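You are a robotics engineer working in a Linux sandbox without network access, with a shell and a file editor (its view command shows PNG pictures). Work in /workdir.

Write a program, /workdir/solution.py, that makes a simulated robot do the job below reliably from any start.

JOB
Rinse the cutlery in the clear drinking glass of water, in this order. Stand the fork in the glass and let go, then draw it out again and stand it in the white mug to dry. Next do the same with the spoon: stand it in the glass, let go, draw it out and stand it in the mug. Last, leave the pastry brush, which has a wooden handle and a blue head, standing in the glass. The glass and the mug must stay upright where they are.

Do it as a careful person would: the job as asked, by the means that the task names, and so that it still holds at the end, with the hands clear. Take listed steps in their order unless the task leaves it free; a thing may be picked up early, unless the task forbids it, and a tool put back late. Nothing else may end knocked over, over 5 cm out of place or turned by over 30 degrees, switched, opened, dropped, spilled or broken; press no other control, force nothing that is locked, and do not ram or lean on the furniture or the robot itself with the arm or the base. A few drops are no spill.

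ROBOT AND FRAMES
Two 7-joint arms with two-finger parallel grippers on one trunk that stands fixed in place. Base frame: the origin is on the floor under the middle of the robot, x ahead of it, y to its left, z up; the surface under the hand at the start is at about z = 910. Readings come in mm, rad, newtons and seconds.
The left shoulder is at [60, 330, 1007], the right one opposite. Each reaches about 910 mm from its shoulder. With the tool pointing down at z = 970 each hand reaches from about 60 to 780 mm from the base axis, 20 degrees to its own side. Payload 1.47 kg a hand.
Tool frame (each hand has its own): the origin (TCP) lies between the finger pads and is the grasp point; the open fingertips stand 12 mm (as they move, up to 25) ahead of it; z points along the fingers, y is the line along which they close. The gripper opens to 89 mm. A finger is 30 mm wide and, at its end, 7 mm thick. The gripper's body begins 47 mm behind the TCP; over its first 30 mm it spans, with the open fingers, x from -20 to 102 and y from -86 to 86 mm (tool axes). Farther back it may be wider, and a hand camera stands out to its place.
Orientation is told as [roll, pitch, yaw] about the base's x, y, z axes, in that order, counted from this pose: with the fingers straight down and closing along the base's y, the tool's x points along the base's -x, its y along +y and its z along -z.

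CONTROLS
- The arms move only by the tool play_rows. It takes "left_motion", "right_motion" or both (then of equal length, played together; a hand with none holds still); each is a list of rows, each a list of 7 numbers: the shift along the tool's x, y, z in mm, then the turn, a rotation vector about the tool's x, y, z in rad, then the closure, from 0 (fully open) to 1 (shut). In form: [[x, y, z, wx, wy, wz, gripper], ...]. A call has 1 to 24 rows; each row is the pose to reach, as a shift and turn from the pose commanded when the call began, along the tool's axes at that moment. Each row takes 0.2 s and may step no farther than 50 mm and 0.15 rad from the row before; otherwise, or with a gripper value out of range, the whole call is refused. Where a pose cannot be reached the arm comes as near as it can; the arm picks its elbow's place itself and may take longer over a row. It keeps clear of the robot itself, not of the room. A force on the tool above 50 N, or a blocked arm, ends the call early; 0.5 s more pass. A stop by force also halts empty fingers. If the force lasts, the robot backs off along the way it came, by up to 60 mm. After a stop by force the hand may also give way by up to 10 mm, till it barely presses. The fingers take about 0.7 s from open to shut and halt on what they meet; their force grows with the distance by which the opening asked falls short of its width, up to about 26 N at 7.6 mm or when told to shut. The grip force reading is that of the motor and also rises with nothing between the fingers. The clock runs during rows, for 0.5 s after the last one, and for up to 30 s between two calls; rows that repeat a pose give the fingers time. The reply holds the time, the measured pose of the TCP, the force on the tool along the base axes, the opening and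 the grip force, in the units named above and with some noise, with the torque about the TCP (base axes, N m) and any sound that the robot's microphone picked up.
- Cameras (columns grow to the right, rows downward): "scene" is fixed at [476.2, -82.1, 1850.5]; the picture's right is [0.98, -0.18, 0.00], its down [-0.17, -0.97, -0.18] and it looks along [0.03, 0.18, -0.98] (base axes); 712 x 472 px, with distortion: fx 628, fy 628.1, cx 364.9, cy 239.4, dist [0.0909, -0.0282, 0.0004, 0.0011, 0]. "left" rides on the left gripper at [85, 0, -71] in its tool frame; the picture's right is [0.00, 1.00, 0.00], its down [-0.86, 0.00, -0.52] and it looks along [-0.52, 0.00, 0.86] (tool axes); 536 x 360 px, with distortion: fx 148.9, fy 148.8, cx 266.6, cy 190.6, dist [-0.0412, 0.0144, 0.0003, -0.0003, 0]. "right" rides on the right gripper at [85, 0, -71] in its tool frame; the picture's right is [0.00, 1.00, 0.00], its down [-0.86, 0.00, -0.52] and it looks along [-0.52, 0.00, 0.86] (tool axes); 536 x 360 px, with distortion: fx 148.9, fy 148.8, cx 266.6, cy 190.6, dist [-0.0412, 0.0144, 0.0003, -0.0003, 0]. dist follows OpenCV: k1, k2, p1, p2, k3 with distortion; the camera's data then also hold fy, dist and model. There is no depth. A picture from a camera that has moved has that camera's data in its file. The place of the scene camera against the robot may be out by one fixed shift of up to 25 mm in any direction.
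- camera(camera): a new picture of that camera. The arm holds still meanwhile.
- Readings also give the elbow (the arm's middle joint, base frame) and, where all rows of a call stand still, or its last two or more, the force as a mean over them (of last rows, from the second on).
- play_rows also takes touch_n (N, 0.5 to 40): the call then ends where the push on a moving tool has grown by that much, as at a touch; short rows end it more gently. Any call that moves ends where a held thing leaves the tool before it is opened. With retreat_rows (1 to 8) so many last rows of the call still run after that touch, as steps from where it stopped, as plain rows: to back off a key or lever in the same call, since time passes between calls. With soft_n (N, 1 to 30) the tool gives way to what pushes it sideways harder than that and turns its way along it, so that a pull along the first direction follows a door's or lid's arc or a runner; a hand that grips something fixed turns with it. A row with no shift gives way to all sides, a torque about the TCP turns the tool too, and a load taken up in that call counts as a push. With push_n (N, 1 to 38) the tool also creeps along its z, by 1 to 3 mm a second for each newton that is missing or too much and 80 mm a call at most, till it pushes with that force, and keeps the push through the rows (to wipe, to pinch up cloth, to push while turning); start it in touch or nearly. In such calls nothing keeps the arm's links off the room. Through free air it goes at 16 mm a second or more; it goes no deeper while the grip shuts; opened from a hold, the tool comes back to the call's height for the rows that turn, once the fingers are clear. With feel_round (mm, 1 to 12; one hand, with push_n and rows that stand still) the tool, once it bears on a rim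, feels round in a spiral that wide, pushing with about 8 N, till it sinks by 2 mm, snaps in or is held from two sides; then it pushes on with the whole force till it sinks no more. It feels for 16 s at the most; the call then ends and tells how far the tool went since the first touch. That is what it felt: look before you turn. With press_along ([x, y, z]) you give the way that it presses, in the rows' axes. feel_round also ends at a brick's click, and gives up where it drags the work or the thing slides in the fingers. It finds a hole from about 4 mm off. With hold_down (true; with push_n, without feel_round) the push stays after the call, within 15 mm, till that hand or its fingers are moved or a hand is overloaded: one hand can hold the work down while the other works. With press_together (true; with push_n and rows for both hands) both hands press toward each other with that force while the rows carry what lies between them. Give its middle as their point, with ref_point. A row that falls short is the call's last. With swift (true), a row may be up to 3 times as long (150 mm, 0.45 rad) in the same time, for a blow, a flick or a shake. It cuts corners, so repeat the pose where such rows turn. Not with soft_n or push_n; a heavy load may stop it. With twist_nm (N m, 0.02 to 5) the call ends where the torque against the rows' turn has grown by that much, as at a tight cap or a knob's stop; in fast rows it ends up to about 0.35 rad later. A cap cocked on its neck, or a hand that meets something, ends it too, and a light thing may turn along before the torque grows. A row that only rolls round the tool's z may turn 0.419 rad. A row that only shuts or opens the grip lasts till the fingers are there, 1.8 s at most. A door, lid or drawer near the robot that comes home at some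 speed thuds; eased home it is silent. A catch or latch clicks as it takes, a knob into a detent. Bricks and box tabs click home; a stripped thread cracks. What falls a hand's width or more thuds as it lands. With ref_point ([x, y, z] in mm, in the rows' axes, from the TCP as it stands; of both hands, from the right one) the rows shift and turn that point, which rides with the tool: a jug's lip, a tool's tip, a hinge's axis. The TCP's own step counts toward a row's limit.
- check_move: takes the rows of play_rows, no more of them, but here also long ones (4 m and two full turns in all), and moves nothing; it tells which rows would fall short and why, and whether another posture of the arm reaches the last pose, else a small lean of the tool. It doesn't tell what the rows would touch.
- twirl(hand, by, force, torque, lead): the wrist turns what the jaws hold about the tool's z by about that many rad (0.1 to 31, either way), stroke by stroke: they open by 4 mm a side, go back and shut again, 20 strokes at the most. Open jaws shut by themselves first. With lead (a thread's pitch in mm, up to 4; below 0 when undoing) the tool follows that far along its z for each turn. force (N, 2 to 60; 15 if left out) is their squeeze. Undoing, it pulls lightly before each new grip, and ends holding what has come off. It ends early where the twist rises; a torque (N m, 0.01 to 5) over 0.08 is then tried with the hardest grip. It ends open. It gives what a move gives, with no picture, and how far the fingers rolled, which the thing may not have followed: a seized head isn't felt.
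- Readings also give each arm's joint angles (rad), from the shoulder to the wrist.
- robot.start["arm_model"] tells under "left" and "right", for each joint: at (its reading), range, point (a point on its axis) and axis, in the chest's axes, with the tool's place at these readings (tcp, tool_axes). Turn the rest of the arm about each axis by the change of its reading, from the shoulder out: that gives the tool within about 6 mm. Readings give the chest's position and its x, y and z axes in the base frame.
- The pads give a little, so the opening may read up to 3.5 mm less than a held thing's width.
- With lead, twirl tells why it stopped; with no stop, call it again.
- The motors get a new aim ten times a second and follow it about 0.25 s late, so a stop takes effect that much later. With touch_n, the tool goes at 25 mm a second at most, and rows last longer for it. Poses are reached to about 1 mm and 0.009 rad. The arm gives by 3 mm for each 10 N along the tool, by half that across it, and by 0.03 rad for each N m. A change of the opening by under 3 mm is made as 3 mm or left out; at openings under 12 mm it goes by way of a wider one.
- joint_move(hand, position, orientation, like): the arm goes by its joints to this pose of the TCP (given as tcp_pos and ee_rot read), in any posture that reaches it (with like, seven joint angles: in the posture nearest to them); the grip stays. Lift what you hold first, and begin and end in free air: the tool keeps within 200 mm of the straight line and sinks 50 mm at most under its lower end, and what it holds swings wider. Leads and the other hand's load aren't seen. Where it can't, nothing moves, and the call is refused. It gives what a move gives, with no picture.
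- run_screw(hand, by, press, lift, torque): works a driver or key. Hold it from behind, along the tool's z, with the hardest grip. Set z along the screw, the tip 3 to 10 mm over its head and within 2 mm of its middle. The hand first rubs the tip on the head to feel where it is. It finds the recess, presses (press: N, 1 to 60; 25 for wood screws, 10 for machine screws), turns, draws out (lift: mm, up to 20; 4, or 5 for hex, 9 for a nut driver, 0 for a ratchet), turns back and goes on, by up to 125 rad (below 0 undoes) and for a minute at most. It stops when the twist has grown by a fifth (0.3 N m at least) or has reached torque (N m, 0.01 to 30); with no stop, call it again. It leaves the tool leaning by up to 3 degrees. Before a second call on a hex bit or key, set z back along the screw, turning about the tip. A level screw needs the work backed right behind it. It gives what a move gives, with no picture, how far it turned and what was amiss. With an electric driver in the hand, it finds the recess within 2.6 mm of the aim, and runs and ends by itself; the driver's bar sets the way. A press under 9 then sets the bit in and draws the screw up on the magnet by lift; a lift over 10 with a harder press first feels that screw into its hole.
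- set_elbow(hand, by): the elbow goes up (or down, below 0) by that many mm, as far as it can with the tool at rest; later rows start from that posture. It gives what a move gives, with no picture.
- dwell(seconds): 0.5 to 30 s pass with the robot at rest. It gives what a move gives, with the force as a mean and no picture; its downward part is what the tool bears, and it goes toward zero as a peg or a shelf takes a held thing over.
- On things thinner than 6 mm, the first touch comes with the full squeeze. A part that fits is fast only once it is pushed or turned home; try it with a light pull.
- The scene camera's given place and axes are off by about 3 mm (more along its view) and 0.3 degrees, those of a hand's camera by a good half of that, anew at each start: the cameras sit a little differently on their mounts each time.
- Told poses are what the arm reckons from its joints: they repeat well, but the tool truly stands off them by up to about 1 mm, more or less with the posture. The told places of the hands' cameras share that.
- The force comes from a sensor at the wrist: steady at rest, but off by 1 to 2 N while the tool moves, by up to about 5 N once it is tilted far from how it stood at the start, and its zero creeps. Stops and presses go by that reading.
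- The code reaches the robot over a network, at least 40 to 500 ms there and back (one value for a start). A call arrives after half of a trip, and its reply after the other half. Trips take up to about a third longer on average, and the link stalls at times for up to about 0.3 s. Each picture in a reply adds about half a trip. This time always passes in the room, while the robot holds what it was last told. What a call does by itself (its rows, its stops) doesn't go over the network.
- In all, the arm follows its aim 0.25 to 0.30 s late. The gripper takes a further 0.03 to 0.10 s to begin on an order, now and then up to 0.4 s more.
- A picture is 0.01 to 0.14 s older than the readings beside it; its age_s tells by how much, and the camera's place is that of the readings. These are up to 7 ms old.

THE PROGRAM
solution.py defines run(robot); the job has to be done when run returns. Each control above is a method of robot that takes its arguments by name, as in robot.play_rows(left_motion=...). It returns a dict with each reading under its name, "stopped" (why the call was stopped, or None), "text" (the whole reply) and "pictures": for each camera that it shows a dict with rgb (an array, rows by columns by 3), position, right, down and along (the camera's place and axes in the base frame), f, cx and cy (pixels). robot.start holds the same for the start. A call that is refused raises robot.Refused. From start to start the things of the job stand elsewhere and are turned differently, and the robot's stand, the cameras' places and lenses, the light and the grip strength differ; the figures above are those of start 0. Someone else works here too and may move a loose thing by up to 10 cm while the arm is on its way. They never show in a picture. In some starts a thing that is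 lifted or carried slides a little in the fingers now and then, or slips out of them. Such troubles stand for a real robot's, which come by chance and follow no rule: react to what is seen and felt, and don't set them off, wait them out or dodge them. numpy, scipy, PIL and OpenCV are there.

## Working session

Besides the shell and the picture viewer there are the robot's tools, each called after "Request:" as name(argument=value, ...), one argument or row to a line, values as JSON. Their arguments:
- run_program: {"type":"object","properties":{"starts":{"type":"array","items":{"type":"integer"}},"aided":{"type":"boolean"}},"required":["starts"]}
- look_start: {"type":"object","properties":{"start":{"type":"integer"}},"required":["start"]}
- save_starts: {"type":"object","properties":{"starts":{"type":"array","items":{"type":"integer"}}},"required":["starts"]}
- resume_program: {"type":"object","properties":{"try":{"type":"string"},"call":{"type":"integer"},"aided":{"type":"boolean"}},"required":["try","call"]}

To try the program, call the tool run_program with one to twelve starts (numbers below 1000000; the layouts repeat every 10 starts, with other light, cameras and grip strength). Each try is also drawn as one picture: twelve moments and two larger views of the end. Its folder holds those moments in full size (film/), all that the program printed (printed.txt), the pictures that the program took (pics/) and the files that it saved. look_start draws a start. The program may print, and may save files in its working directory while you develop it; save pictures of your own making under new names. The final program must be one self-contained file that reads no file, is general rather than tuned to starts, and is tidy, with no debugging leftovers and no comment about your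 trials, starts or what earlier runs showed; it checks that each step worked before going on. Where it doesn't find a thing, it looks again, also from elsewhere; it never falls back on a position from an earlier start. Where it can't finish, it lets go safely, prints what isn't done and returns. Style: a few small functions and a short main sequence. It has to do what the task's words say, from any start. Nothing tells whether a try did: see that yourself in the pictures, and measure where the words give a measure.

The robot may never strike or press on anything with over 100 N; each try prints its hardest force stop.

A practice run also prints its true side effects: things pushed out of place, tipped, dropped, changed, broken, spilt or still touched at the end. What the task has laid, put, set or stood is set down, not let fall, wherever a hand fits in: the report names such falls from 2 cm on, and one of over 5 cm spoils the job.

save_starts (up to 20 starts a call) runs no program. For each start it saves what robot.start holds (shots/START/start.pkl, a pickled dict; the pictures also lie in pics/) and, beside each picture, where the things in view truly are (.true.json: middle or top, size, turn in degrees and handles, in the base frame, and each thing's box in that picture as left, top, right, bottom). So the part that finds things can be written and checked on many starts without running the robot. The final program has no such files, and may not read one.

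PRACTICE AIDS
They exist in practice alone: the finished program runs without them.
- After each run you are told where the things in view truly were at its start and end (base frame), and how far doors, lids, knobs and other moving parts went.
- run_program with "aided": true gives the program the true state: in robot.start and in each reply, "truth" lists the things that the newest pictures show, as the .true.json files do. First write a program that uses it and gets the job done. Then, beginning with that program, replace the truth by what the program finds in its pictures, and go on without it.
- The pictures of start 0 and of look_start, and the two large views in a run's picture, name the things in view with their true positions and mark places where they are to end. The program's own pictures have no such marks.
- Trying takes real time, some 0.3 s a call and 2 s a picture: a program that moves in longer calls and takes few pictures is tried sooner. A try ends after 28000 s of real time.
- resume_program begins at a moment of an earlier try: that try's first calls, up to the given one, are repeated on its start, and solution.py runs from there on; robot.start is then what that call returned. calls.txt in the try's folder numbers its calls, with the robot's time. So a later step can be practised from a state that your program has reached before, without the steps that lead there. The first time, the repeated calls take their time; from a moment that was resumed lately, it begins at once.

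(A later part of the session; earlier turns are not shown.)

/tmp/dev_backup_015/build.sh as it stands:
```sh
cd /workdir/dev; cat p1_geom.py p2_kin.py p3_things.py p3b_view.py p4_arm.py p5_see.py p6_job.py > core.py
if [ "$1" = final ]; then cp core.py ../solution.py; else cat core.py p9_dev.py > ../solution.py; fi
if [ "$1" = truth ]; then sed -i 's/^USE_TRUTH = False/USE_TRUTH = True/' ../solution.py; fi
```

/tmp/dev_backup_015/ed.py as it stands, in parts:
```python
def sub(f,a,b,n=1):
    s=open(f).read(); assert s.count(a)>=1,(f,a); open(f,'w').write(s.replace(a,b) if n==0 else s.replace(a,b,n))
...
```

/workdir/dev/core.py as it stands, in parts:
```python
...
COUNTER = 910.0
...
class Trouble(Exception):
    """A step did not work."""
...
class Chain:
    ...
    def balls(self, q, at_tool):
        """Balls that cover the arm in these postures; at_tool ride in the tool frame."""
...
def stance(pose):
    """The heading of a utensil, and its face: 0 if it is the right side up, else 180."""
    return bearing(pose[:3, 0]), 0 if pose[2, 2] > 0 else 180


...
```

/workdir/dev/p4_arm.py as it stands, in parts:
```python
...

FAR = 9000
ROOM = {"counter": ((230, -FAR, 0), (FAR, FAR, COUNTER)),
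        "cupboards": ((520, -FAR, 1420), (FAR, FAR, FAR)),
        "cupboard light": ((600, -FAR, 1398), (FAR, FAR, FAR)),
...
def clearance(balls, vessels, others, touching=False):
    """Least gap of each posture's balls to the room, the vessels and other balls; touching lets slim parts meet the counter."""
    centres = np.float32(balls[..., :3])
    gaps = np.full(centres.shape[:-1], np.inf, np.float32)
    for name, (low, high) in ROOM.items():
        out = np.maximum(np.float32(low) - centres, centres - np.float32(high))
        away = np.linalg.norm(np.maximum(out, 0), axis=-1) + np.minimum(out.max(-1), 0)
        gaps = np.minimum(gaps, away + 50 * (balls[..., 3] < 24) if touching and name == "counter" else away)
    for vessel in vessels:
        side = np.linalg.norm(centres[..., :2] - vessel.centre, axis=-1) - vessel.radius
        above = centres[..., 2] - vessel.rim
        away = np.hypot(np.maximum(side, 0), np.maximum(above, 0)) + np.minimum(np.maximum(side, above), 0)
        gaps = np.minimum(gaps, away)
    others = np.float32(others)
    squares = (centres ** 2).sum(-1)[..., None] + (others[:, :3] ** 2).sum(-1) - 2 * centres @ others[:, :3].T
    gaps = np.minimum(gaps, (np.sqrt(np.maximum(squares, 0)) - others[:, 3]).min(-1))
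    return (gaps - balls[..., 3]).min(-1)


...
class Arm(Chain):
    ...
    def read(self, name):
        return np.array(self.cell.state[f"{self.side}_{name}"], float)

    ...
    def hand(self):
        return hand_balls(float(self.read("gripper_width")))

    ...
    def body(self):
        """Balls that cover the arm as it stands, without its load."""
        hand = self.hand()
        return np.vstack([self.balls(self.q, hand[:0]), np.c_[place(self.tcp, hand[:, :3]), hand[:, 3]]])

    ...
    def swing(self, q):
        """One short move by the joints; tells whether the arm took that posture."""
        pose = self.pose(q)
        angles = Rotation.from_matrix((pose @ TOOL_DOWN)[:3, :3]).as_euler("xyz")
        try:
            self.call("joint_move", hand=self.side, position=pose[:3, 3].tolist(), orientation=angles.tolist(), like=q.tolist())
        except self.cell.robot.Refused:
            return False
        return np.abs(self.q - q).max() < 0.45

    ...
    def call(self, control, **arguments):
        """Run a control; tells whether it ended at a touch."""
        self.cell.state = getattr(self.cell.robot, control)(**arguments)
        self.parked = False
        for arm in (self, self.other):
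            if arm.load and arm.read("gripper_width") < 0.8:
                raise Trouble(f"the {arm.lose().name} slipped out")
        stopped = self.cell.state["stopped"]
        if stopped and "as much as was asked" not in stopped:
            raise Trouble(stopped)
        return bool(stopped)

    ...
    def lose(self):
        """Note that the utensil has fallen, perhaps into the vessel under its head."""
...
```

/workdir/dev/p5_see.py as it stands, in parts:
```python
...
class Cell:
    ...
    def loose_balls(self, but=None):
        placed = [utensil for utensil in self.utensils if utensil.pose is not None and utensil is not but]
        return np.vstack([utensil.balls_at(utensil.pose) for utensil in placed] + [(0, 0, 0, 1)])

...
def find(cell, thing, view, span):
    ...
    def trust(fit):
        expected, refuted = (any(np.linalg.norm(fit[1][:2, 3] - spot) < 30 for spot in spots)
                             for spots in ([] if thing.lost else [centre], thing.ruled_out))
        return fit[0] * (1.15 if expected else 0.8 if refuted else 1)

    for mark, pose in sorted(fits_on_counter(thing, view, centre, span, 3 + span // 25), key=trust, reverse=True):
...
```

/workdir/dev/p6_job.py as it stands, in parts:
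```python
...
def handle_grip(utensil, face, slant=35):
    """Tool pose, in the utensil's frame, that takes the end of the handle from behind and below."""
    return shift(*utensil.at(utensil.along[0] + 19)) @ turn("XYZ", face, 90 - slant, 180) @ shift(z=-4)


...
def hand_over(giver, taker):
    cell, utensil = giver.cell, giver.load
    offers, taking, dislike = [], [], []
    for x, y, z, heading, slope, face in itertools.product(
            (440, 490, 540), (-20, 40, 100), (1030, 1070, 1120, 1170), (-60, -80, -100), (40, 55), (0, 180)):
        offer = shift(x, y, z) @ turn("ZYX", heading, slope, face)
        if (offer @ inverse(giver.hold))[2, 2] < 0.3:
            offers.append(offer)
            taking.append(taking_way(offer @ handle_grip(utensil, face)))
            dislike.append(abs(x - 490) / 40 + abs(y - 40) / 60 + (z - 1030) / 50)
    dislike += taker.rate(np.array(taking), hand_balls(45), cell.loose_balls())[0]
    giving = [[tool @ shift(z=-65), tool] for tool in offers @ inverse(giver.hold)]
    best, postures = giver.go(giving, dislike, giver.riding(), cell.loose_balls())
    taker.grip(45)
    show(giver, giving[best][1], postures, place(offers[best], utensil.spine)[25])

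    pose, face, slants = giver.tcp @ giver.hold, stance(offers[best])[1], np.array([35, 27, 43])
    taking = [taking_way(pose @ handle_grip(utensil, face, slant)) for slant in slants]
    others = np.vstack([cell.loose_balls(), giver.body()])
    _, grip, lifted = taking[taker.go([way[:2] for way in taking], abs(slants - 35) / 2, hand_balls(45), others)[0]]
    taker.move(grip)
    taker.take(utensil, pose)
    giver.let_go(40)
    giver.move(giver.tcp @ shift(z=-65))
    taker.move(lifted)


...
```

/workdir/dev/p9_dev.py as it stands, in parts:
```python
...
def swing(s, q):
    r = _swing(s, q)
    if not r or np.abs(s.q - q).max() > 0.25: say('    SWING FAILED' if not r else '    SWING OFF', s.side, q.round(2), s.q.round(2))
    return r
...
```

```bash
cd /workdir/dev; python3 - <<'EOF'
from ed import *
sub('p4_arm.py','''        for arm in (self, self.other):
            if arm.load and arm.read("gripper_width") < 0.8:
                raise Trouble(f"the {arm.lose().name} slipped out")
''','''        if self.load and self.read("gripper_width") < 0.8:
            raise Trouble(f"the {self.lose().name} slipped out")
''')
sub('p4_arm.py','        return np.abs(self.q - q).max() < 0.45','        return np.linalg.norm(self.balls(self.q, NO_BALLS) - self.balls(q, NO_BALLS), axis=1).max() < 80')
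sub('p4_arm.py','''        hand = self.hand()
        return np.vstack([self.balls(self.q, hand[:0]), np.c_''','''        hand = self.hand()
        return np.vstack([self.balls(self.q, NO_BALLS), np.c_''')
sub('p4_arm.py','FAR = 9000\n','FAR = 9000\nNO_BALLS = np.zeros((0, 4))\n')
sub('p4_arm.py','- others[:, 3]).min(-1))','- others[:, 3]).min(-1, initial=FAR))')
sub('p5_see.py','for utensil in placed] + [(0, 0, 0, 1)])','for utensil in placed] + [NO_BALLS])')
sub('p5_see.py','''        return fit[0] * (1.15 if expected else 0.8 if refuted else 1)
''','''        taken = clearance(np.array([[*fit[1][:2, 3], COUNTER + 10, 0]]), [], NO_BALLS) < 0
        return fit[0] * (1.15 if expected else 0.8 if refuted or taken else 1)
''')
sub('p6_job.py','giver.tcp @ giver.hold, stance(offers[best])[1], np.array([35, 27, 43])','giver.tcp @ giver.hold, np.array([35, 27, 43])')
sub('p6_job.py','pose, face, slants =','pose, slants =')
sub('p6_job.py','handle_grip(utensil, face, slant)) for','handle_grip(utensil, stance(pose)[1], slant)) for')
sub('p9_dev.py',"if not r or np.abs(s.q - q).max() > 0.25:","if not r:")
EOF
sh build.sh; export OMP_NUM_THREADS=1; python3 fake.py 0 5 | tail
```

```text
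== start 0
calls 276 cpu 12.8 no route 0
== start 5
calls 309 cpu 14.8 no route 2
```

Request:
run_program(
  starts=[60,61,62,63,64,65,66,67,68,69],
  aided=true,
)

```text
start 60: the program ran to its end; ended at 465 s after 318 calls; force stops 0; side effects: none; picture: runs/016_start60/film.png
truly, at the start (base frame, mm): fork middle [658.0, 54.0, 921.0], turned -171.0 degrees; tumbler top [635.0, 186.0, 922.0], turned -119.0 degrees; mug top [820.0, 17.0, 917.0], turned -78.0 degrees; spoon middle [478.0, 136.0, 919.0], turned -63.0 degrees; pastry brush middle [480.0, -100.0, 916.0], turned -45.0 degrees; dish cloth middle [525.0, -318.0, 914.0], its own corners [[405.0, -213.0, 916.0], [420.0, -438.0, 913.0], [646.0, -419.0, 913.0], [630.0, -204.0, 913.0]], 99% lying open; tumbler middle [635.0, 186.0, 956.0], turned -119.0 degrees; kettle switch middle [683.0, -304.0, 948.0], turned to 0.0 degrees (shut 0.0, open 14.0)
truly, at the end (base frame, mm): fork middle [791.0, 17.0, 1000.0], turned 16.0 degrees; tumbler top [635.0, 186.0, 922.0], turned -119.0 degrees; mug top [820.0, 17.0, 917.0], turned -78.0 degrees; spoon middle [804.0, 38.0, 993.0], turned -49.0 degrees; pastry brush middle [612.0, 214.0, 1010.0], turned -50.0 degrees; dish cloth middle [525.0, -318.0, 914.0], its own corners [[405.0, -213.0, 916.0], [420.0, -438.0, 913.0], [646.0, -419.0, 913.0], [630.0, -204.0, 913.0]], 99% lying open; tumbler middle [635.0, 186.0, 956.0], turned -119.0 degrees; kettle switch middle [683.0, -304.0, 948.0], turned to 0.0 degrees (shut 0.0, open 14.0)
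truly, parts that move: kettle switch turns from 0 (shut) to 14 (open) degrees: 0 at the start, 0 to 0 on the way, 0 at the end; top sink unit drawer slides from 0 (shut) to 475 (open) mm: 0 at the start, 0 to 0 on the way, 0 at the end; kettle lid turns from 0 (shut) to 82 (open) degrees: -0 at the start, -0 to -0 on the way, -0 at the end; second sink unit drawer slides from 0 (shut) to 475 (open) mm: 0 at the start, 0 to 0 on the way, 0 at the end; tap spout turns from 0 (shut) to 60 (open) degrees: 0 at the start, 0 to 0 on the way, 0 at the end; tap lever turns from 0 (shut) to 40 (open) degrees: 0 at the start, 0 to 0 on the way, 0 at the end
the spoon has slid in the left hand
the spoon has slid in the left hand

start 61: the program ran to its end; ended at 521 s after 321 calls; force stops 0; side effects: none; picture: runs/016_start61/film.png
truly, at the start (base frame, mm): fork middle [483.0, 56.0, 921.0], turned -94.0 degrees; tumbler top [558.0, 123.0, 922.0], turned -97.0 degrees; mug top [579.0, -134.0, 917.0], turned 18.0 degrees; spoon middle [390.0, 50.0, 919.0], turned -78.0 degrees; pastry brush middle [430.0, -150.0, 916.0], turned -45.0 degrees; tumbler middle [558.0, 123.0, 956.0], turned -97.0 degrees; mug middle [596.0, -129.0, 957.0], turned 18.0 degrees; dish cloth middle [475.0, -368.0, 914.0], its own corners [[355.0, -263.0, 916.0], [370.0, -488.0, 913.0], [596.0, -469.0, 913.0], [580.0, -255.0, 913.0]], 99% lying open; kettle switch middle [633.0, -354.0, 948.0], turned to 0.0 degrees (shut 0.0, open 14.0); kettle lid middle [743.0, -358.0, 1125.0], turned to -0.0 degrees (shut 0.0, open 82.0)
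truly, at the end (base frame, mm): fork middle [555.0, -119.0, 999.0], turned -17.0 degrees; tumbler top [558.0, 123.0, 922.0], turned -97.0 degrees; mug top [579.0, -134.0, 917.0], turned 18.0 degrees; spoon middle [577.0, -107.0, 993.0], turned -79.0 degrees; pastry brush middle [534.0, 151.0, 1010.0], turned -49.0 degrees; dish cloth middle [474.0, -368.0, 914.0], its own corners [[355.0, -263.0, 916.0], [370.0, -488.0, 913.0], [596.0, -469.0, 913.0], [579.0, -253.0, 913.0]], 99% lying open; kettle switch middle [633.0, -354.0, 948.0], turned to 0.0 degrees (shut 0.0, open 14.0); tumbler middle [558.0, 123.0, 956.0], turned -97.0 degrees; mug middle [596.0, -129.0, 957.0], turned 18.0 degrees; kettle lid middle [743.0, -358.0, 1125.0], turned to -0.0 degrees (shut 0.0, open 82.0)
truly, parts that move: kettle switch turns from 0 (shut) to 14 (open) degrees: 0 at the start, 0 to 0 on the way, 0 at the end; kettle lid turns from 0 (shut) to 82 (open) degrees: -0 at the start, -0 to -0 on the way, -0 at the end; top sink unit drawer slides from 0 (shut) to 475 (open) mm: 0 at the start, 0 to 0 on the way, 0 at the end; second sink unit drawer slides from 0 (shut) to 475 (open) mm: 0 at the start, 0 to 0 on the way, 0 at the end; tap spout turns from 0 (shut) to 60 (open) degrees: 0 at the start, 0 to 0 on the way, 0 at the end; tap lever turns from 0 (shut) to 40 (open) degrees: 0 at the start, 0 to 0 on the way, 0 at the end
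the right hand missed the fork
the pastry brush slipped out

start 62: the program ran to its end; ended at 300 s after 179 calls; force stops 0; side effects: none; picture: runs/016_start62/film.png
truly, at the start (base frame, mm): fork middle [514.0, 184.0, 921.0], turned 55.0 degrees; tumbler top [672.0, 132.0, 922.0], turned -114.0 degrees; mug top [619.0, -39.0, 917.0], turned 116.0 degrees; spoon middle [400.0, 140.0, 919.0], turned -90.0 degrees; pastry brush middle [413.0, -59.0, 916.0], turned 11.0 degrees; dish cloth middle [475.0, -268.0, 914.0], its own corners [[355.0, -163.0, 916.0], [370.0, -388.0, 913.0], [596.0, -369.0, 913.0], [580.0, -155.0, 913.0]], 99% lying open; mug middle [611.0, -23.0, 957.0], turned 116.0 degrees; kettle switch middle [633.0, -254.0, 948.0], turned to 0.0 degrees (shut 0.0, open 14.0); kettle lid middle [743.0, -258.0, 1125.0], turned to -0.0 degrees (shut 0.0, open 82.0); top sink unit drawer middle [574.0, -178.0, 787.0], slid to 0.0 (shut 0.0, open 475.0); tumbler middle [672.0, 132.0, 956.0], turned -114.0 degrees; kettle middle [728.0, -282.0, 1024.0], turned -120.0 degrees
truly, at the end (base frame, mm): fork middle [593.0, -47.0, 998.0], turned 20.0 degrees; tumbler top [672.0, 132.0, 922.0], turned -114.0 degrees; mug top [619.0, -39.0, 917.0], turned 116.0 degrees; spoon middle [400.0, 140.0, 919.0], turned -90.0 degrees; pastry brush middle [413.0, -59.0, 916.0], turned 11.0 degrees; dish cloth middle [475.0, -268.0, 914.0], its own corners [[355.0, -163.0, 916.0], [370.0, -388.0, 913.0], [596.0, -369.0, 913.0], [580.0, -155.0, 913.0]], 99% lying open; kettle switch middle [633.0, -254.0, 948.0], turned to 0.0 degrees (shut 0.0, open 14.0); kettle lid middle [743.0, -258.0, 1125.0], turned to -0.0 degrees (shut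 0.0, open 82.0)
truly, parts that move: kettle switch turns from 0 (shut) to 14 (open) degrees: 0 at the start, 0 to 0 on the way, 0 at the end; kettle lid turns from 0 (shut) to 82 (open) degrees: -0 at the start, -0 to -0 on the way, -0 at the end; top sink unit drawer slides from 0 (shut) to 475 (open) mm: 0 at the start, 0 to 0 on the way, 0 at the end; tap spout turns from 0 (shut) to 60 (open) degrees: 0 at the start, 0 to 0 on the way, 0 at the end; tap lever turns from 0 (shut) to 40 (open) degrees: 0 at the start, 0 to 0 on the way, 0 at the end
the fork does not show in the mug
the fork is not where it was
the right arm has no clear way
the right arm has no clear way
the right arm has no clear way
the right arm has no clear way
the right arm has no clear way
the right arm has no clear way
the right arm has no clear way
the right arm has no clear way
the right arm has no clear way
not done: fork into mug
not done: spoon into glass
not done: spoon into mug
not done: pastry brush into glass

start 63: the program ran to its end; ended at 532 s after 304 calls; force stops 0; side effects: none; picture: runs/016_start63/film.png
truly, at the start (base frame, mm): fork middle [527.0, 226.0, 922.0], turned -140.0 degrees; tumbler top [862.0, 98.0, 922.0], turned 116.0 degrees; spoon middle [390.0, 245.0, 919.0], turned -78.0 degrees; pastry brush middle [400.0, -72.0, 916.0], turned 30.0 degrees; dish cloth middle [475.0, -268.0, 914.0], its own corners [[355.0, -163.0, 916.0], [370.0, -388.0, 913.0], [596.0, -369.0, 913.0], [580.0, -155.0, 913.0]], 99% lying open; mug middle [600.0, -39.0, 957.0], turned -55.0 degrees; kettle switch middle [633.0, -254.0, 948.0], turned to 0.0 degrees (shut 0.0, open 14.0); kettle lid middle [743.0, -258.0, 1125.0], turned to -0.0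 degrees (shut 0.0, open 82.0); top sink unit drawer middle [574.0, -178.0, 787.0], slid to 0.0 (shut 0.0, open 475.0); kettle middle [728.0, -282.0, 1024.0], turned -120.0 degrees
truly, at the end (base frame, mm): fork middle [562.0, -22.0, 1000.0], turned 12.0 degrees; mug top [591.0, -24.0, 917.0], turned -55.0 degrees; spoon middle [585.0, 2.0, 993.0], turned -72.0 degrees; pastry brush middle [836.0, 122.0, 1010.0], turned -43.0 degrees; dish cloth middle [475.0, -268.0, 914.0], its own corners [[355.0, -163.0, 916.0], [370.0, -388.0, 913.0], [596.0, -369.0, 913.0], [580.0, -155.0, 913.0]], 99% lying open; kettle switch middle [633.0, -254.0, 948.0], turned to 0.0 degrees (shut 0.0, open 14.0); kettle lid middle [743.0, -258.0, 1125.0], turned to -0.0 degrees (shut 0.0, open 82.0)
truly, parts that move: kettle switch turns from 0 (shut) to 14 (open) degrees: 0 at the start, 0 to 0 on the way, 0 at the end; kettle lid turns from 0 (shut) to 82 (open) degrees: -0 at the start, -0 to -0 on the way, -0 at the end; top sink unit drawer slides from 0 (shut) to 475 (open) mm: 0 at the start, 0 to 0 on the way, 0 at the end; tap lever turns from 0 (shut) to 40 (open) degrees: 0 at the start, 0 to 0 on the way, 0 at the end; tap spout turns from 0 (shut) to 60 (open) degrees: 0 at the start, 0 to 0 on the way, 0 at the end; second sink unit drawer slides from 0 (shut) to 475 (open) mm: 0 at the start, 0 to 0 on the way, 0 at the end

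start 64: the program ran to its end; ended at 605 s after 340 calls; force stops 0; side effects: none; picture: runs/016_start64/film.png
truly, at the start (base frame, mm): fork middle [447.0, 174.0, 921.0], turned 64.0 degrees; tumbler top [683.0, 142.0, 922.0], turned -24.0 degrees; mug top [578.0, -37.0, 917.0], turned 63.0 degrees; spoon middle [300.0, 155.0, 919.0], turned 89.0 degrees; pastry brush middle [365.0, -63.0, 916.0], turned -33.0 degrees; dish cloth middle [425.0, -268.0, 914.0], its own corners [[305.0, -163.0, 916.0], [320.0, -388.0, 913.0], [546.0, -369.0, 913.0], [530.0, -155.0, 913.0]], 99% lying open; mug middle [586.0, -21.0, 957.0], turned 63.0 degrees; kettle switch middle [583.0, -254.0, 948.0], turned to 0.0 degrees (shut 0.0, open 14.0); kettle lid middle [693.0, -258.0, 1125.0], turned to -0.0 degrees (shut 0.0, open 82.0); tumbler middle [683.0, 142.0, 956.0], turned -24.0 degrees; kettle middle [678.0, -282.0, 1024.0], turned -120.0 degrees; top sink unit drawer middle [524.0, -178.0, 787.0], slid to 0.0 (shut 0.0, open 475.0); kettle base middle [694.0, -255.0, 921.0], turned -120.0 degrees
truly, at the end (base frame, mm): fork middle [551.0, -33.0, 1000.0], turned 8.0 degrees; mug top [579.0, -36.0, 917.0], turned 64.0 degrees; spoon middle [573.0, -10.0, 993.0], turned -69.0 degrees; pastry brush middle [654.0, 124.0, 1010.0], turned 10.0 degrees; dish cloth middle [425.0, -268.0, 914.0], its own corners [[305.0, -163.0, 916.0], [320.0, -388.0, 913.0], [546.0, -369.0, 913.0], [530.0, -155.0, 913.0]], 99% lying open; kettle switch middle [583.0, -254.0, 948.0], turned to 0.0 degrees (shut 0.0, open 14.0); kettle lid middle [693.0, -258.0, 1125.0], turned to -0.0 degrees (shut 0.0, open 82.0); kettle middle [678.0, -282.0, 1024.0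], turned -120.0 degrees
truly, parts that move: kettle switch turns from 0 (shut) to 14 (open) degrees: 0 at the start, 0 to 0 on the way, 0 at the end; kettle lid turns from 0 (shut) to 82 (open) degrees: -0 at the start, -0 to -0 on the way, -0 at the end; top sink unit drawer slides from 0 (shut) to 475 (open) mm: 0 at the start, 0 to 0 on the way, 0 at the end; tap spout turns from 0 (shut) to 60 (open) degrees: 0 at the start, 0 to 0 on the way, 0 at the end; tap lever turns from 0 (shut) to 40 (open) degrees: 0 at the start, 0 to 0 on the way, 0 at the end; second sink unit drawer slides from 0 (shut) to 475 (open) mm: 0 at the start, 0 to 0 on the way, 0 at the end
the fork is not where it was
the pastry brush has slid in the right hand
the pastry brush has slid in the right hand

start 65: the program ran to its end; ended at 665 s after 367 calls; force stops 0; side effects: none; picture: runs/016_start65/film.png
truly, at the start (base frame, mm): fork middle [611.0, 218.0, 921.0], turned 26.0 degrees; tumbler top [759.0, -8.0, 922.0], turned 146.0 degrees; mug top [627.0, 40.0, 917.0], turned 92.0 degrees; spoon middle [413.0, 216.0, 920.0], turned -133.0 degrees; pastry brush middle [436.0, 4.0, 916.0], turned -1.0 degrees; dish cloth middle [475.0, -268.0, 914.0], its own corners [[355.0, -163.0, 916.0], [370.0, -388.0, 913.0], [596.0, -369.0, 913.0], [580.0, -154.0, 913.0]], 99% lying open; mug middle [626.0, 58.0, 957.0], turned 92.0 degrees; kettle switch middle [633.0, -254.0, 948.0], turned to 0.0 degrees (shut 0.0, open 14.0); kettle lid middle [743.0, -258.0, 1125.0], turned to -0.0 degrees (shut 0.0, open 82.0)
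truly, at the end (base frame, mm): fork middle [596.0, 48.0, 1000.0], turned 0.0 degrees; tumbler top [759.0, -8.0, 922.0], turned 146.0 degrees; mug top [623.0, 40.0, 917.0], turned 87.0 degrees; spoon middle [617.0, 66.0, 993.0], turned -71.0 degrees; pastry brush middle [739.0, 22.0, 1012.0], turned -50.0 degrees; dish cloth middle [475.0, -268.0, 914.0], its own corners [[355.0, -163.0, 916.0], [370.0, -388.0, 913.0], [596.0, -369.0, 913.0], [580.0, -154.0, 913.0]], 99% lying open; kettle switch middle [633.0, -254.0, 948.0], turned to 0.0 degrees (shut 0.0, open 14.0); kettle lid middle [743.0, -258.0, 1125.0], turned to -0.0 degrees (shut 0.0, open 82.0)
truly, parts that move: kettle switch turns from 0 (shut) to 14 (open) degrees: 0 at the start, 0 to 0 on the way, 0 at the end; kettle lid turns from 0 (shut) to 82 (open) degrees: -0 at the start, -0 to -0 on the way, -0 at the end; top sink unit drawer slides from 0 (shut) to 475 (open) mm: 0 at the start, 0 to 0 on the way, 0 at the end; tap lever turns from 0 (shut) to 40 (open) degrees: 0 at the start, 0 to 0 on the way, 0 at the end; tap spout turns from 0 (shut) to 60 (open) degrees: 0 at the start, 0 to 0 on the way, 0 at the end
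the fork has slid in the left hand
the spoon does not show in the glass
the glass is not where it was

start 66: the program ran to its end; ended at 612 s after 352 calls; force stops 0; side effects: none; picture: runs/016_start66/film.png
truly, at the start (base frame, mm): fork middle [500.0, 111.0, 921.0], turned -68.0 degrees; tumbler top [818.0, 139.0, 922.0], turned 16.0 degrees; mug top [713.0, -82.0, 917.0], turned -104.0 degrees; spoon middle [360.0, 169.0, 919.0], turned 81.0 degrees; pastry brush middle [432.0, -57.0, 916.0], turned 175.0 degrees; dish cloth middle [475.0, -318.0, 914.0], its own corners [[355.0, -213.0, 916.0], [370.0, -438.0, 913.0], [596.0, -419.0, 913.0], [580.0, -205.0, 913.0]], 99% lying open; kettle switch middle [633.0, -304.0, 948.0], turned to 0.0 degrees (shut 0.0, open 14.0); mug middle [709.0, -99.0, 957.0], turned -104.0 degrees; kettle lid middle [743.0, -308.0, 1125.0], turned to -0.0 degrees (shut 0.0, open 82.0); top sink unit drawer middle [574.0, -228.0, 787.0], slid to 0.0 (shut 0.0, open 475.0); kettle middle [728.0, -332.0, 1024.0], turned -120.0 degrees
truly, at the end (base frame, mm): fork middle [688.0, -69.0, 999.0], turned -15.0 degrees; mug top [713.0, -82.0, 917.0], turned -104.0 degrees; spoon middle [706.0, -56.0, 993.0], turned -70.0 degrees; pastry brush middle [787.0, 157.0, 1010.0], turned -30.0 degrees; dish cloth middle [475.0, -318.0, 914.0], its own corners [[355.0, -213.0, 916.0], [370.0, -438.0, 913.0], [596.0, -419.0, 913.0], [580.0, -205.0, 913.0]], 99% lying open; kettle switch middle [633.0, -304.0, 948.0], turned to 0.0 degrees (shut 0.0, open 14.0); kettle lid middle [743.0, -308.0, 1125.0], turned to -0.0 degrees (shut 0.0, open 82.0)
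truly, parts that move: kettle switch turns from 0 (shut) to 14 (open) degrees: 0 at the start, 0 to 0 on the way, 0 at the end; kettle lid turns from 0 (shut) to 82 (open) degrees: -0 at the start, -0 to -0 on the way, -0 at the end; top sink unit drawer slides from 0 (shut) to 475 (open) mm: 0 at the start, 0 to 0 on the way, 0 at the end; tap spout turns from 0 (shut) to 60 (open) degrees: 0 at the start, 0 to 0 on the way, 0 at the end; tap lever turns from 0 (shut) to 40 (open) degrees: 0 at the start, 0 to 0 on the way, 0 at the end; left wall cupboard door turns from 0 (shut) to 108 (open) degrees: 0 at the start, 0 to 0 on the way, 0 at the end
the left arm has no clear way
the mug stands elsewhere
the mug stands elsewhere
stopped in row 6 (right hand): the arm was blocked; the commanded pose is now the measured one

start 67: the program ran to its end; ended at 1213 s after 679 calls; force stops 0; side effects: none; picture: runs/016_start67/film.png
truly, at the start (base frame, mm): fork middle [489.0, 170.0, 921.0], turned -91.0 degrees; tumbler top [809.0, 189.0, 922.0], turned 136.0 degrees; mug top [771.0, -18.0, 917.0], turned 65.0 degrees; spoon middle [365.0, 106.0, 919.0], turned 74.0 degrees; pastry brush middle [523.0, -45.0, 916.0], turned 169.0 degrees; dish cloth middle [475.0, -268.0, 914.0], its own corners [[355.0, -163.0, 916.0], [370.0, -388.0, 913.0], [596.0, -369.0, 913.0], [580.0, -155.0, 913.0]], 99% lying open; kettle switch middle [633.0, -254.0, 948.0], turned to 0.0 degrees (shut 0.0, open 14.0); kettle lid middle [743.0, -258.0, 1125.0], turned to -0.0 degrees (shut 0.0, open 82.0); top sink unit drawer middle [574.0, -178.0, 787.0], slid to 0.0 (shut 0.0, open 475.0); kettle middle [728.0, -282.0, 1024.0], turned -120.0 degrees
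truly, at the end (base frame, mm): fork middle [741.0, -14.0, 997.0], turned 1.0 degrees; tumbler top [809.0, 189.0, 922.0], turned 136.0 degrees; spoon middle [779.0, 200.0, 994.0], turned -20.0 degrees; pastry brush middle [523.0, -45.0, 916.0], turned 169.0 degrees; dish cloth middle [475.0, -268.0, 914.0], its own corners [[355.0, -163.0, 916.0], [370.0, -388.0, 913.0], [596.0, -369.0, 913.0], [580.0, -155.0, 913.0]], 99% lying open; kettle switch middle [633.0, -254.0, 948.0], turned to 0.0 degrees (shut 0.0, open 14.0); kettle lid middle [743.0, -258.0, 1125.0], turned to -0.0 degrees (shut 0.0, open 82.0)
truly, parts that move: kettle switch turns from 0 (shut) to 14 (open) degrees: 0 at the start, 0 to 0 on the way, 0 at the end; kettle lid turns from 0 (shut) to 82 (open) degrees: -0 at the start, -0 to -0 on the way, -0 at the end; top sink unit drawer slides from 0 (shut) to 475 (open) mm: 0 at the start, 0 to 0 on the way, 0 at the end; tap spout turns from 0 (shut) to 60 (open) degrees: 0 at the start, 0 to 0 on the way, 0 at the end; tap lever turns from 0 (shut) to 40 (open) degrees: 0 at the start, 0 to 0 on the way, 0 at the end; second sink unit drawer slides from 0 (shut) to 475 (open) mm: 0 at the start, 0 to 0 on the way, 0 at the end
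the right arm has no clear way
the right arm has no clear way
the fork does not show well in the left hand
the fork does not show well in the left hand
the fork does not show well in the left hand
the fork does not show well in the left hand
the right arm fell short
the fork does not show well in the left hand
the spoon does not show in the glass
the glass is not where it was
the spoon is not where it was
the spoon is not where it was
the spoon is not where it was
the spoon is not where it was
the spoon is not where it was
the spoon is not to be seen
the spoon is not where it was
the right arm has no clear way
the spoon is not where it was
not done: spoon into glass
not done: spoon into mug
not done: pastry brush into glass

start 68: the program ran to its end; ended at 544 s after 340 calls; force stops 0; side effects: none; picture: runs/016_start68/film.png
truly, at the start (base frame, mm): fork middle [629.0, 144.0, 921.0], turned -177.0 degrees; tumbler top [821.0, 144.0, 922.0], turned 133.0 degrees; mug top [755.0, -57.0, 917.0], turned 174.0 degrees; spoon middle [467.0, 23.0, 919.0], turned -160.0 degrees; pastry brush middle [518.0, -99.0, 916.0], turned -157.0 degrees; dish cloth middle [525.0, -318.0, 914.0], its own corners [[405.0, -213.0, 916.0], [420.0, -438.0, 913.0], [646.0, -419.0, 913.0], [630.0, -205.0, 913.0]], 99% lying open; kettle switch middle [683.0, -304.0, 948.0], turned to 0.0 degrees (shut 0.0, open 14.0); mug middle [737.0, -55.0, 957.0], turned 174.0 degrees
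truly, at the end (base frame, mm): fork middle [731.0, -43.0, 999.0], turned -15.0 degrees; mug top [755.0, -57.0, 917.0], turned 174.0 degrees; spoon middle [746.0, -32.0, 993.0], turned -70.0 degrees; pastry brush middle [795.0, 157.0, 1010.0], turned -29.0 degrees; dish cloth middle [525.0, -318.0, 914.0], its own corners [[405.0, -213.0, 916.0], [420.0, -438.0, 913.0], [646.0, -419.0, 913.0], [630.0, -205.0, 913.0]], 99% lying open; kettle switch middle [683.0, -304.0, 948.0], turned to 0.0 degrees (shut 0.0, open 14.0)
truly, parts that move: kettle switch turns from 0 (shut) to 14 (open) degrees: 0 at the start, 0 to 0 on the way, 0 at the end; top sink unit drawer slides from 0 (shut) to 475 (open) mm: 0 at the start, 0 to 0 on the way, 0 at the end; tap lever turns from 0 (shut) to 40 (open) degrees: 0 at the start, 0 to 0 on the way, 0 at the end; tap spout turns from 0 (shut) to 60 (open) degrees: 0 at the start, 0 to 0 on the way, 0 at the end; kettle lid turns from 0 (shut) to 82 (open) degrees: -0 at the start, -0 to -0 on the way, -0 at the end
the spoon slipped out

start 69: the program ran to its end; ended at 598 s after 329 calls; force stops 0; side effects: none; picture: runs/016_start69/film.png
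truly, at the start (base frame, mm): fork middle [491.0, 150.0, 921.0], turned 98.0 degrees; tumbler top [635.0, 173.0, 922.0], turned 131.0 degrees; mug top [800.0, -76.0, 917.0], turned 89.0 degrees; spoon middle [407.0, 167.0, 919.0], turned 99.0 degrees; pastry brush middle [515.0, -31.0, 916.0], turned 147.0 degrees; dish cloth middle [475.0, -268.0, 914.0], its own corners [[355.0, -163.0, 916.0], [370.0, -388.0, 913.0], [596.0, -369.0, 913.0], [580.0, -155.0, 913.0]], 99% lying open; tumbler middle [635.0, 173.0, 956.0], turned 131.0 degrees; kettle switch middle [633.0, -254.0, 948.0], turned to 0.0 degrees (shut 0.0, open 14.0); kettle lid middle [743.0, -258.0, 1125.0], turned to -0.0 degrees (shut 0.0, open 82.0); kettle middle [728.0, -282.0, 1024.0], turned -120.0 degrees
truly, at the end (base frame, mm): fork middle [775.0, -72.0, 999.0], turned -2.0 degrees; tumbler top [635.0, 173.0, 922.0], turned 131.0 degrees; mug top [802.0, -78.0, 917.0], turned 90.0 degrees; spoon middle [791.0, -53.0, 994.0], turned -61.0 degrees; pastry brush middle [613.0, 201.0, 1010.0], turned -52.0 degrees; dish cloth middle [475.0, -268.0, 914.0], its own corners [[355.0, -163.0, 916.0], [370.0, -388.0, 913.0], [596.0, -369.0, 913.0], [580.0, -155.0, 913.0]], 99% lying open; kettle switch middle [633.0, -254.0, 948.0], turned to 0.0 degrees (shut 0.0, open 14.0); tumbler middle [635.0, 173.0, 956.0], turned 131.0 degrees; kettle lid middle [743.0, -258.0, 1125.0], turned to -0.0 degrees (shut 0.0, open 82.0)
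truly, parts that move: kettle switch turns from 0 (shut) to 14 (open) degrees: 0 at the start, 0 to 0 on the way, 0 at the end; kettle lid turns from 0 (shut) to 82 (open) degrees: -0 at the start, -0 to -0 on the way, -0 at the end; top sink unit drawer slides from 0 (shut) to 475 (open) mm: 0 at the start, 0 to 0 on the way, 0 at the end; second sink unit drawer slides from 0 (shut) to 475 (open) mm: 0 at the start, 0 to 0 on the way, 0 at the end; tap spout turns from 0 (shut) to 60 (open) degrees: 0 at the start, 0 to 0 on the way, 0 at the end; tap lever turns from 0 (shut) to 40 (open) degrees: 0 at the start, 0 to 0 on the way, 0 at the end
the fork does not show well in the left hand
the spoon has slid in the left hand
the spoon has slid in the left hand
```

```bash
cd /workdir/runs; grep -v "find glass\|find mug" 016_start62/debug.txt | cut -c1-200 | sed -n 22,62p; echo; grep -h "standing" 016_start6*/debug.txt | cut -c1-130
```

```text
stand ['left', 'glass'] call 58 t 101
    go left 51 of 132 [ 595.  223. 1197.] q [-0.  -0.2  0.   2.   1.   0.9 -1.3] calls 5 cpu 0.6
    go right 144 of 228 [ 585.   47. 1051.] q [ 1.   0.5 -0.6  2.2 -0.4 -1.   0.5] calls 7 cpu 0.4
    hold left fork 9 grade [0.41] w 11.2 eye [   3. -183.   66.] change [[-3.0, -1.0], [-3.0, 0.0]] err [[1.0, -0.0, -2.0], [1.0, -0.0, -2.0]] prior err [[4.0, -0.0, -1.0], [4.0, -0.0, -2.0]]
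    touch left {'step': 0.8, 'touch': 2.5} left [-0.7  0.7 25.2] [ 0.6 -0.8  1.7]
    standing fork 13 20 grade 0.58 heading -50 -> -52 err (array([[-1., -2., -3.]]), -51)
draw_out ['left', 'fork'] call 85 t 143
    go left 1 of 3 [ 575.  248. 1091.] q [-0.  -0.2 -0.1  2.3  1.4  0.9 -1.9] calls 1 cpu 0.0
    take left 11.2 [ 0.  -0.9  0.8]
stand ['left', 'mug'] call 90 t 154
    NO ROUTE left
    go right 0 of 2 [ 310. -330. 1190.] q [-0.3 -1.  -0.   2.2  0.3  1.5 -0.8] calls 9 cpu 0.3
    go left 58 of 132 [ 506.  -77. 1200.] q [ 1.1  0.2 -0.1  1.4 -1.   1.4  1.5] calls 17 cpu 0.8
    go right 163 of 228 [ 512. -220. 1141.] q [-0.1 -0.4 -0.1  2.4  1.4  1.1 -1.9] calls 3 cpu 0.1
    hold left fork 16 grade [0.42] w 11.2 eye [-168. -163.  -91.] change [[-2.0, -3.0], [-3.0, 4.0]] err [[-4.0, -1.0, -6.0], [-5.0, -1.0, 1.0]] prior err [[-2.0, -1.0, -3.0], [-2.0, -1.0, -3.0]]
    touch left {'step': 0.8, 'touch': 2.5} left [-0.1 -0.4 30. ] [-1.1  1.1  0.4]
    standing fork 20 20 grade 0.21 heading 20 -> 18 err (array([[ 1.,  1., -2.]]), 20)
  TROUBLE the fork does not show in the mug call 124
seek ['', 'fork'] call 124 t 203
    go right 0 of 2 [ 310. -330. 1190.] q [-0.3 -1.  -0.   2.2  0.3  1.5 -0.8] calls 4 cpu 0.3
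    go left 11 of 20 [ 436.   67. 1075.] q [ 0.1 -0.6  0.3  2.7 -1.1 -0.3  1.1] calls 5 cpu 0.3
    go left 1 of 2 [ 310.  330. 1190.] q [-0.3 -0.9 -0.   2.2  0.4  1.6 -1.1] calls 4 cpu 0.0
    go right 13 of 20 [ 469. -185. 1075.] q [-0.1 -0.7  0.3  2.7  1.5  0.7 -1.7] calls 3 cpu 0.0
    standing fork 22 180 grade 0.24 heading 20 -> 10 err (array([[ 0.,  3., -3.]]), 20)
    go right 0 of 2 [ 310. -330. 1190.] q [-0.3 -1.  -0.   2.2  0.3  1.5 -0.8] calls 3 cpu 0.0
    find fork [24] 330 False grade 0.45 rivals [0.55, 0.55, 0.41, 0.83, 0.41, 0.83, 0.41, 0.83]  err  cpu 4.1
    find fork [25] 330 False grade 0.45 rivals [0.55, 0.55]  err  cpu 3.6
    go left 12 of 20 [ 562.  238. 1167.] q [ 0.  -0.3 -0.   2.1  0.9  0.8 -1.3] calls 2 cpu 0.0
    find fork [26] 330 True grade 0.45 rivals [0.4, 0.4] [419. 168.] err (array([-203.,  189.]), -28) cpu 4.1
pick ['', 'fork'] call 150 t 244
    go left 0 of 2 [ 310.  330. 1190.] q [-0.3 -1.  -0.   2.2  0.3  1.5 -0.8] calls 3 cpu 0.0
    go right 121 of 150 [ 344.  179. 1055.] q [ 1.1  0.4  0.   1.3 -0.   1.5  1.2] calls 6 cpu 0.5
    find fork [27] 125 False grade 0.33 rivals []  err  cpu 0.7
  TROUBLE the fork is not where it was call 161
seek ['', 'fork'] call 161 t 265
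    go right 17 of 20 [ 429. -185. 1218.] q [ 0.  -0.5 -0.   1.9  0.6  1.5 -1.3] calls 5 cpu 0.3
    find fork [28] 330 True grade 0.43 rivals [0.31, 0.32] [321. 380.] err (array([451., 231.]), 75) cpu 4.0
pick ['', 'fork'] call 167 t 275
    NO ROUTE right
    NO ROUTE right
    NO ROUTE right

    standing fork 14 20 grade 0.45 heading -50 -> -39 err (array([[-1.,  1., -2.]]), -50)
    standing fork 21 20 grade 0.45 heading 20 -> 19 err (array([[ 1., -0., -2.]]), 19)
    standing spoon 32 20 grade 0.34 heading -50 -> -53 err (array([[-1.,  2., -3.]]), -50)
    standing spoon 43 20 grade 0.34 heading -50 -> -48 err (array([[ 1.,  2., -1.]]), -49)
    standing pastry brush 54 20 grade 0.51 heading -50 -> -44 err (array([[-0.,  0.,  4.]]), -50)
    standing fork 16 20 grade 0.44 heading -50 -> -51 err (array([[-1.,  1., -2.]]), -50)
    standing fork 23 20 grade 0.46 heading 0 -> 3 err (array([[ 0.,  0., -2.]]), 0)
    standing spoon 33 20 grade 0.40 heading -60 -> -47 err (array([[-1., -1., -0.]]), -60)
    standing spoon 40 20 grade 0.28 heading -80 -> -68 err (array([[ 0., -1., -2.]]), -79)
    standing pastry brush 52 20 grade 0.46 heading -50 -> -54 err (array([[ 54.,   2., -79.]]), 131)
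    standing fork 13 20 grade 0.58 heading -50 -> -52 err (array([[-1., -2., -3.]]), -51)
    standing fork 20 20 grade 0.21 heading 20 -> 18 err (array([[ 1.,  1., -2.]]), 20)
    standing fork 22 180 grade 0.24 heading 20 -> 10 err (array([[ 0.,  3., -3.]]), 20)
    standing fork 14 20 grade 0.43 heading -30 -> -26 err (array([[-2., -1., -2.]]), -31)
    standing fork 21 20 grade 0.34 heading 20 -> 18 err (array([[ 2., -1., -1.]]), 20)
    standing spoon 31 20 grade 0.34 heading -40 -> -37 err (array([[-1.,  0., -1.]]), -39)
    standing spoon 38 20 grade 0.31 heading -70 -> -71 err (array([[ 1., -5., -3.]]), -72)
    standing pastry brush 48 20 grade 0.63 heading -40 -> -49 err (array([[-0., -4.,  4.]]), -43)
    standing fork 19 20 grade 0.28 heading -50 -> -53 err (array([[-1., -0., -1.]]), -53)
    standing fork 26 20 grade 0.29 heading 20 -> -4 err (array([[3., 0., 2.]]), 21)
    standing spoon 36 20 grade 0.38 heading -50 -> -36 err (array([[-1., -3., -1.]]), -54)
    standing spoon 43 20 grade 0.34 heading -70 -> -91 err (array([[ 1.,  0., -1.]]), -69)
    standing pastry brush 57 20 grade 0.64 heading 10 -> 19 err (array([[2., 0., 7.]]), 10)
    standing fork 14 20 grade 0.45 heading -50 -> -48 err (array([[-2., -1., -3.]]), -51)
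    standing fork 23 20 grade 0.31 heading 20 -> 15 err (array([[ 2., -3., -3.]]), 19)
    standing spoon 34 20 grade 0.23 heading -60 -> -70 err (array([[-2., -2., -2.]]), -61)
    standing spoon 39 180 grade 0.39 heading -60 -> -48 err (array([[-4., -1., -5.]]), -61)
    standing spoon 46 20 grade 0.36 heading -70 -> -83 err (array([[-1., -4., -4.]]), -71)
    standing pastry brush 57 20 grade 0.72 heading -50 -> -54 err (array([[ 0., -1., -2.]]), -50)
    standing fork 18 20 grade 0.52 heading -30 -> -30 err (array([[-1., -1., -1.]]), -30)
    standing fork 33 20 grade 0.42 heading 0 -> 2 err (array([[-1., -0., -1.]]), 0)
    standing spoon 44 20 grade 0.31 heading -30 -> -19 err (array([[-2.,  0., -2.]]), -30)
    standing spoon 51 20 grade 0.33 heading -70 -> -65 err (array([[ 1., -3., -0.]]), -70)
    standing pastry brush 62 20 grade 0.60 heading -30 -> -34 err (array([[ 0., -1.,  4.]]), -30)
    standing fork 14 20 grade 0.31 heading -30 -> -30 err (array([[-0.,  0., -1.]]), -30)
    standing fork 34 20 grade 0.38 heading -0 -> -6 err (array([[ 3.,  1., -3.]]), 1)
    standing spoon 44 20 grade 0.17 heading -20 -> -18 err (array([[ 0., -0.,  1.]]), -20)
    standing spoon 49 180 grade 0.27 heading -20 -> -19 err (array([[1., 1., 2.]]), -20)
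    standing spoon 80 180 grade 0.22 heading 0 -> -21 err (array([[297., 134., 147.]]), 160)
    standing spoon 82 180 grade 0.22 heading 0 -> -5 err (array([[297., 134., 147.]]), 160)
    standing fork 14 20 grade 0.57 heading -30 -> -32 err (array([[-1.,  0., -1.]]), -30)
    standing fork 21 20 grade 0.46 heading 0 -> 8 err (array([[ 1.,  1., -1.]]), 0)
    standing spoon 34 20 grade 0.38 heading -30 -> -32 err (array([[ 0., -1.,  1.]]), -30)
    standing spoon 41 20 grade 0.26 heading -70 -> -48 err (array([[2., 0., 0.]]), -70)
    standing pastry brush 51 20 grade 0.57 heading -30 -> -30 err (array([[1., 1., 6.]]), -29)
    standing fork 13 20 grade 0.58 heading -50 -> -50 err (array([[-1.,  1., -1.]]), -50)
    standing fork 22 20 grade 0.39 heading 0 -> -2 err (array([[2., 2., 1.]]), 1)
    standing spoon 32 20 grade 0.47 heading -50 -> -47 err (array([[-0.,  5.,  0.]]), -48)
    standing spoon 43 20 grade 0.31 heading -60 -> -59 err (array([[ 3., -1.,  2.]]), -61)
    standing pastry brush 53 20 grade 0.55 heading -50 -> -53 err (array([[ 1., -1.,  5.]]), -52)
```

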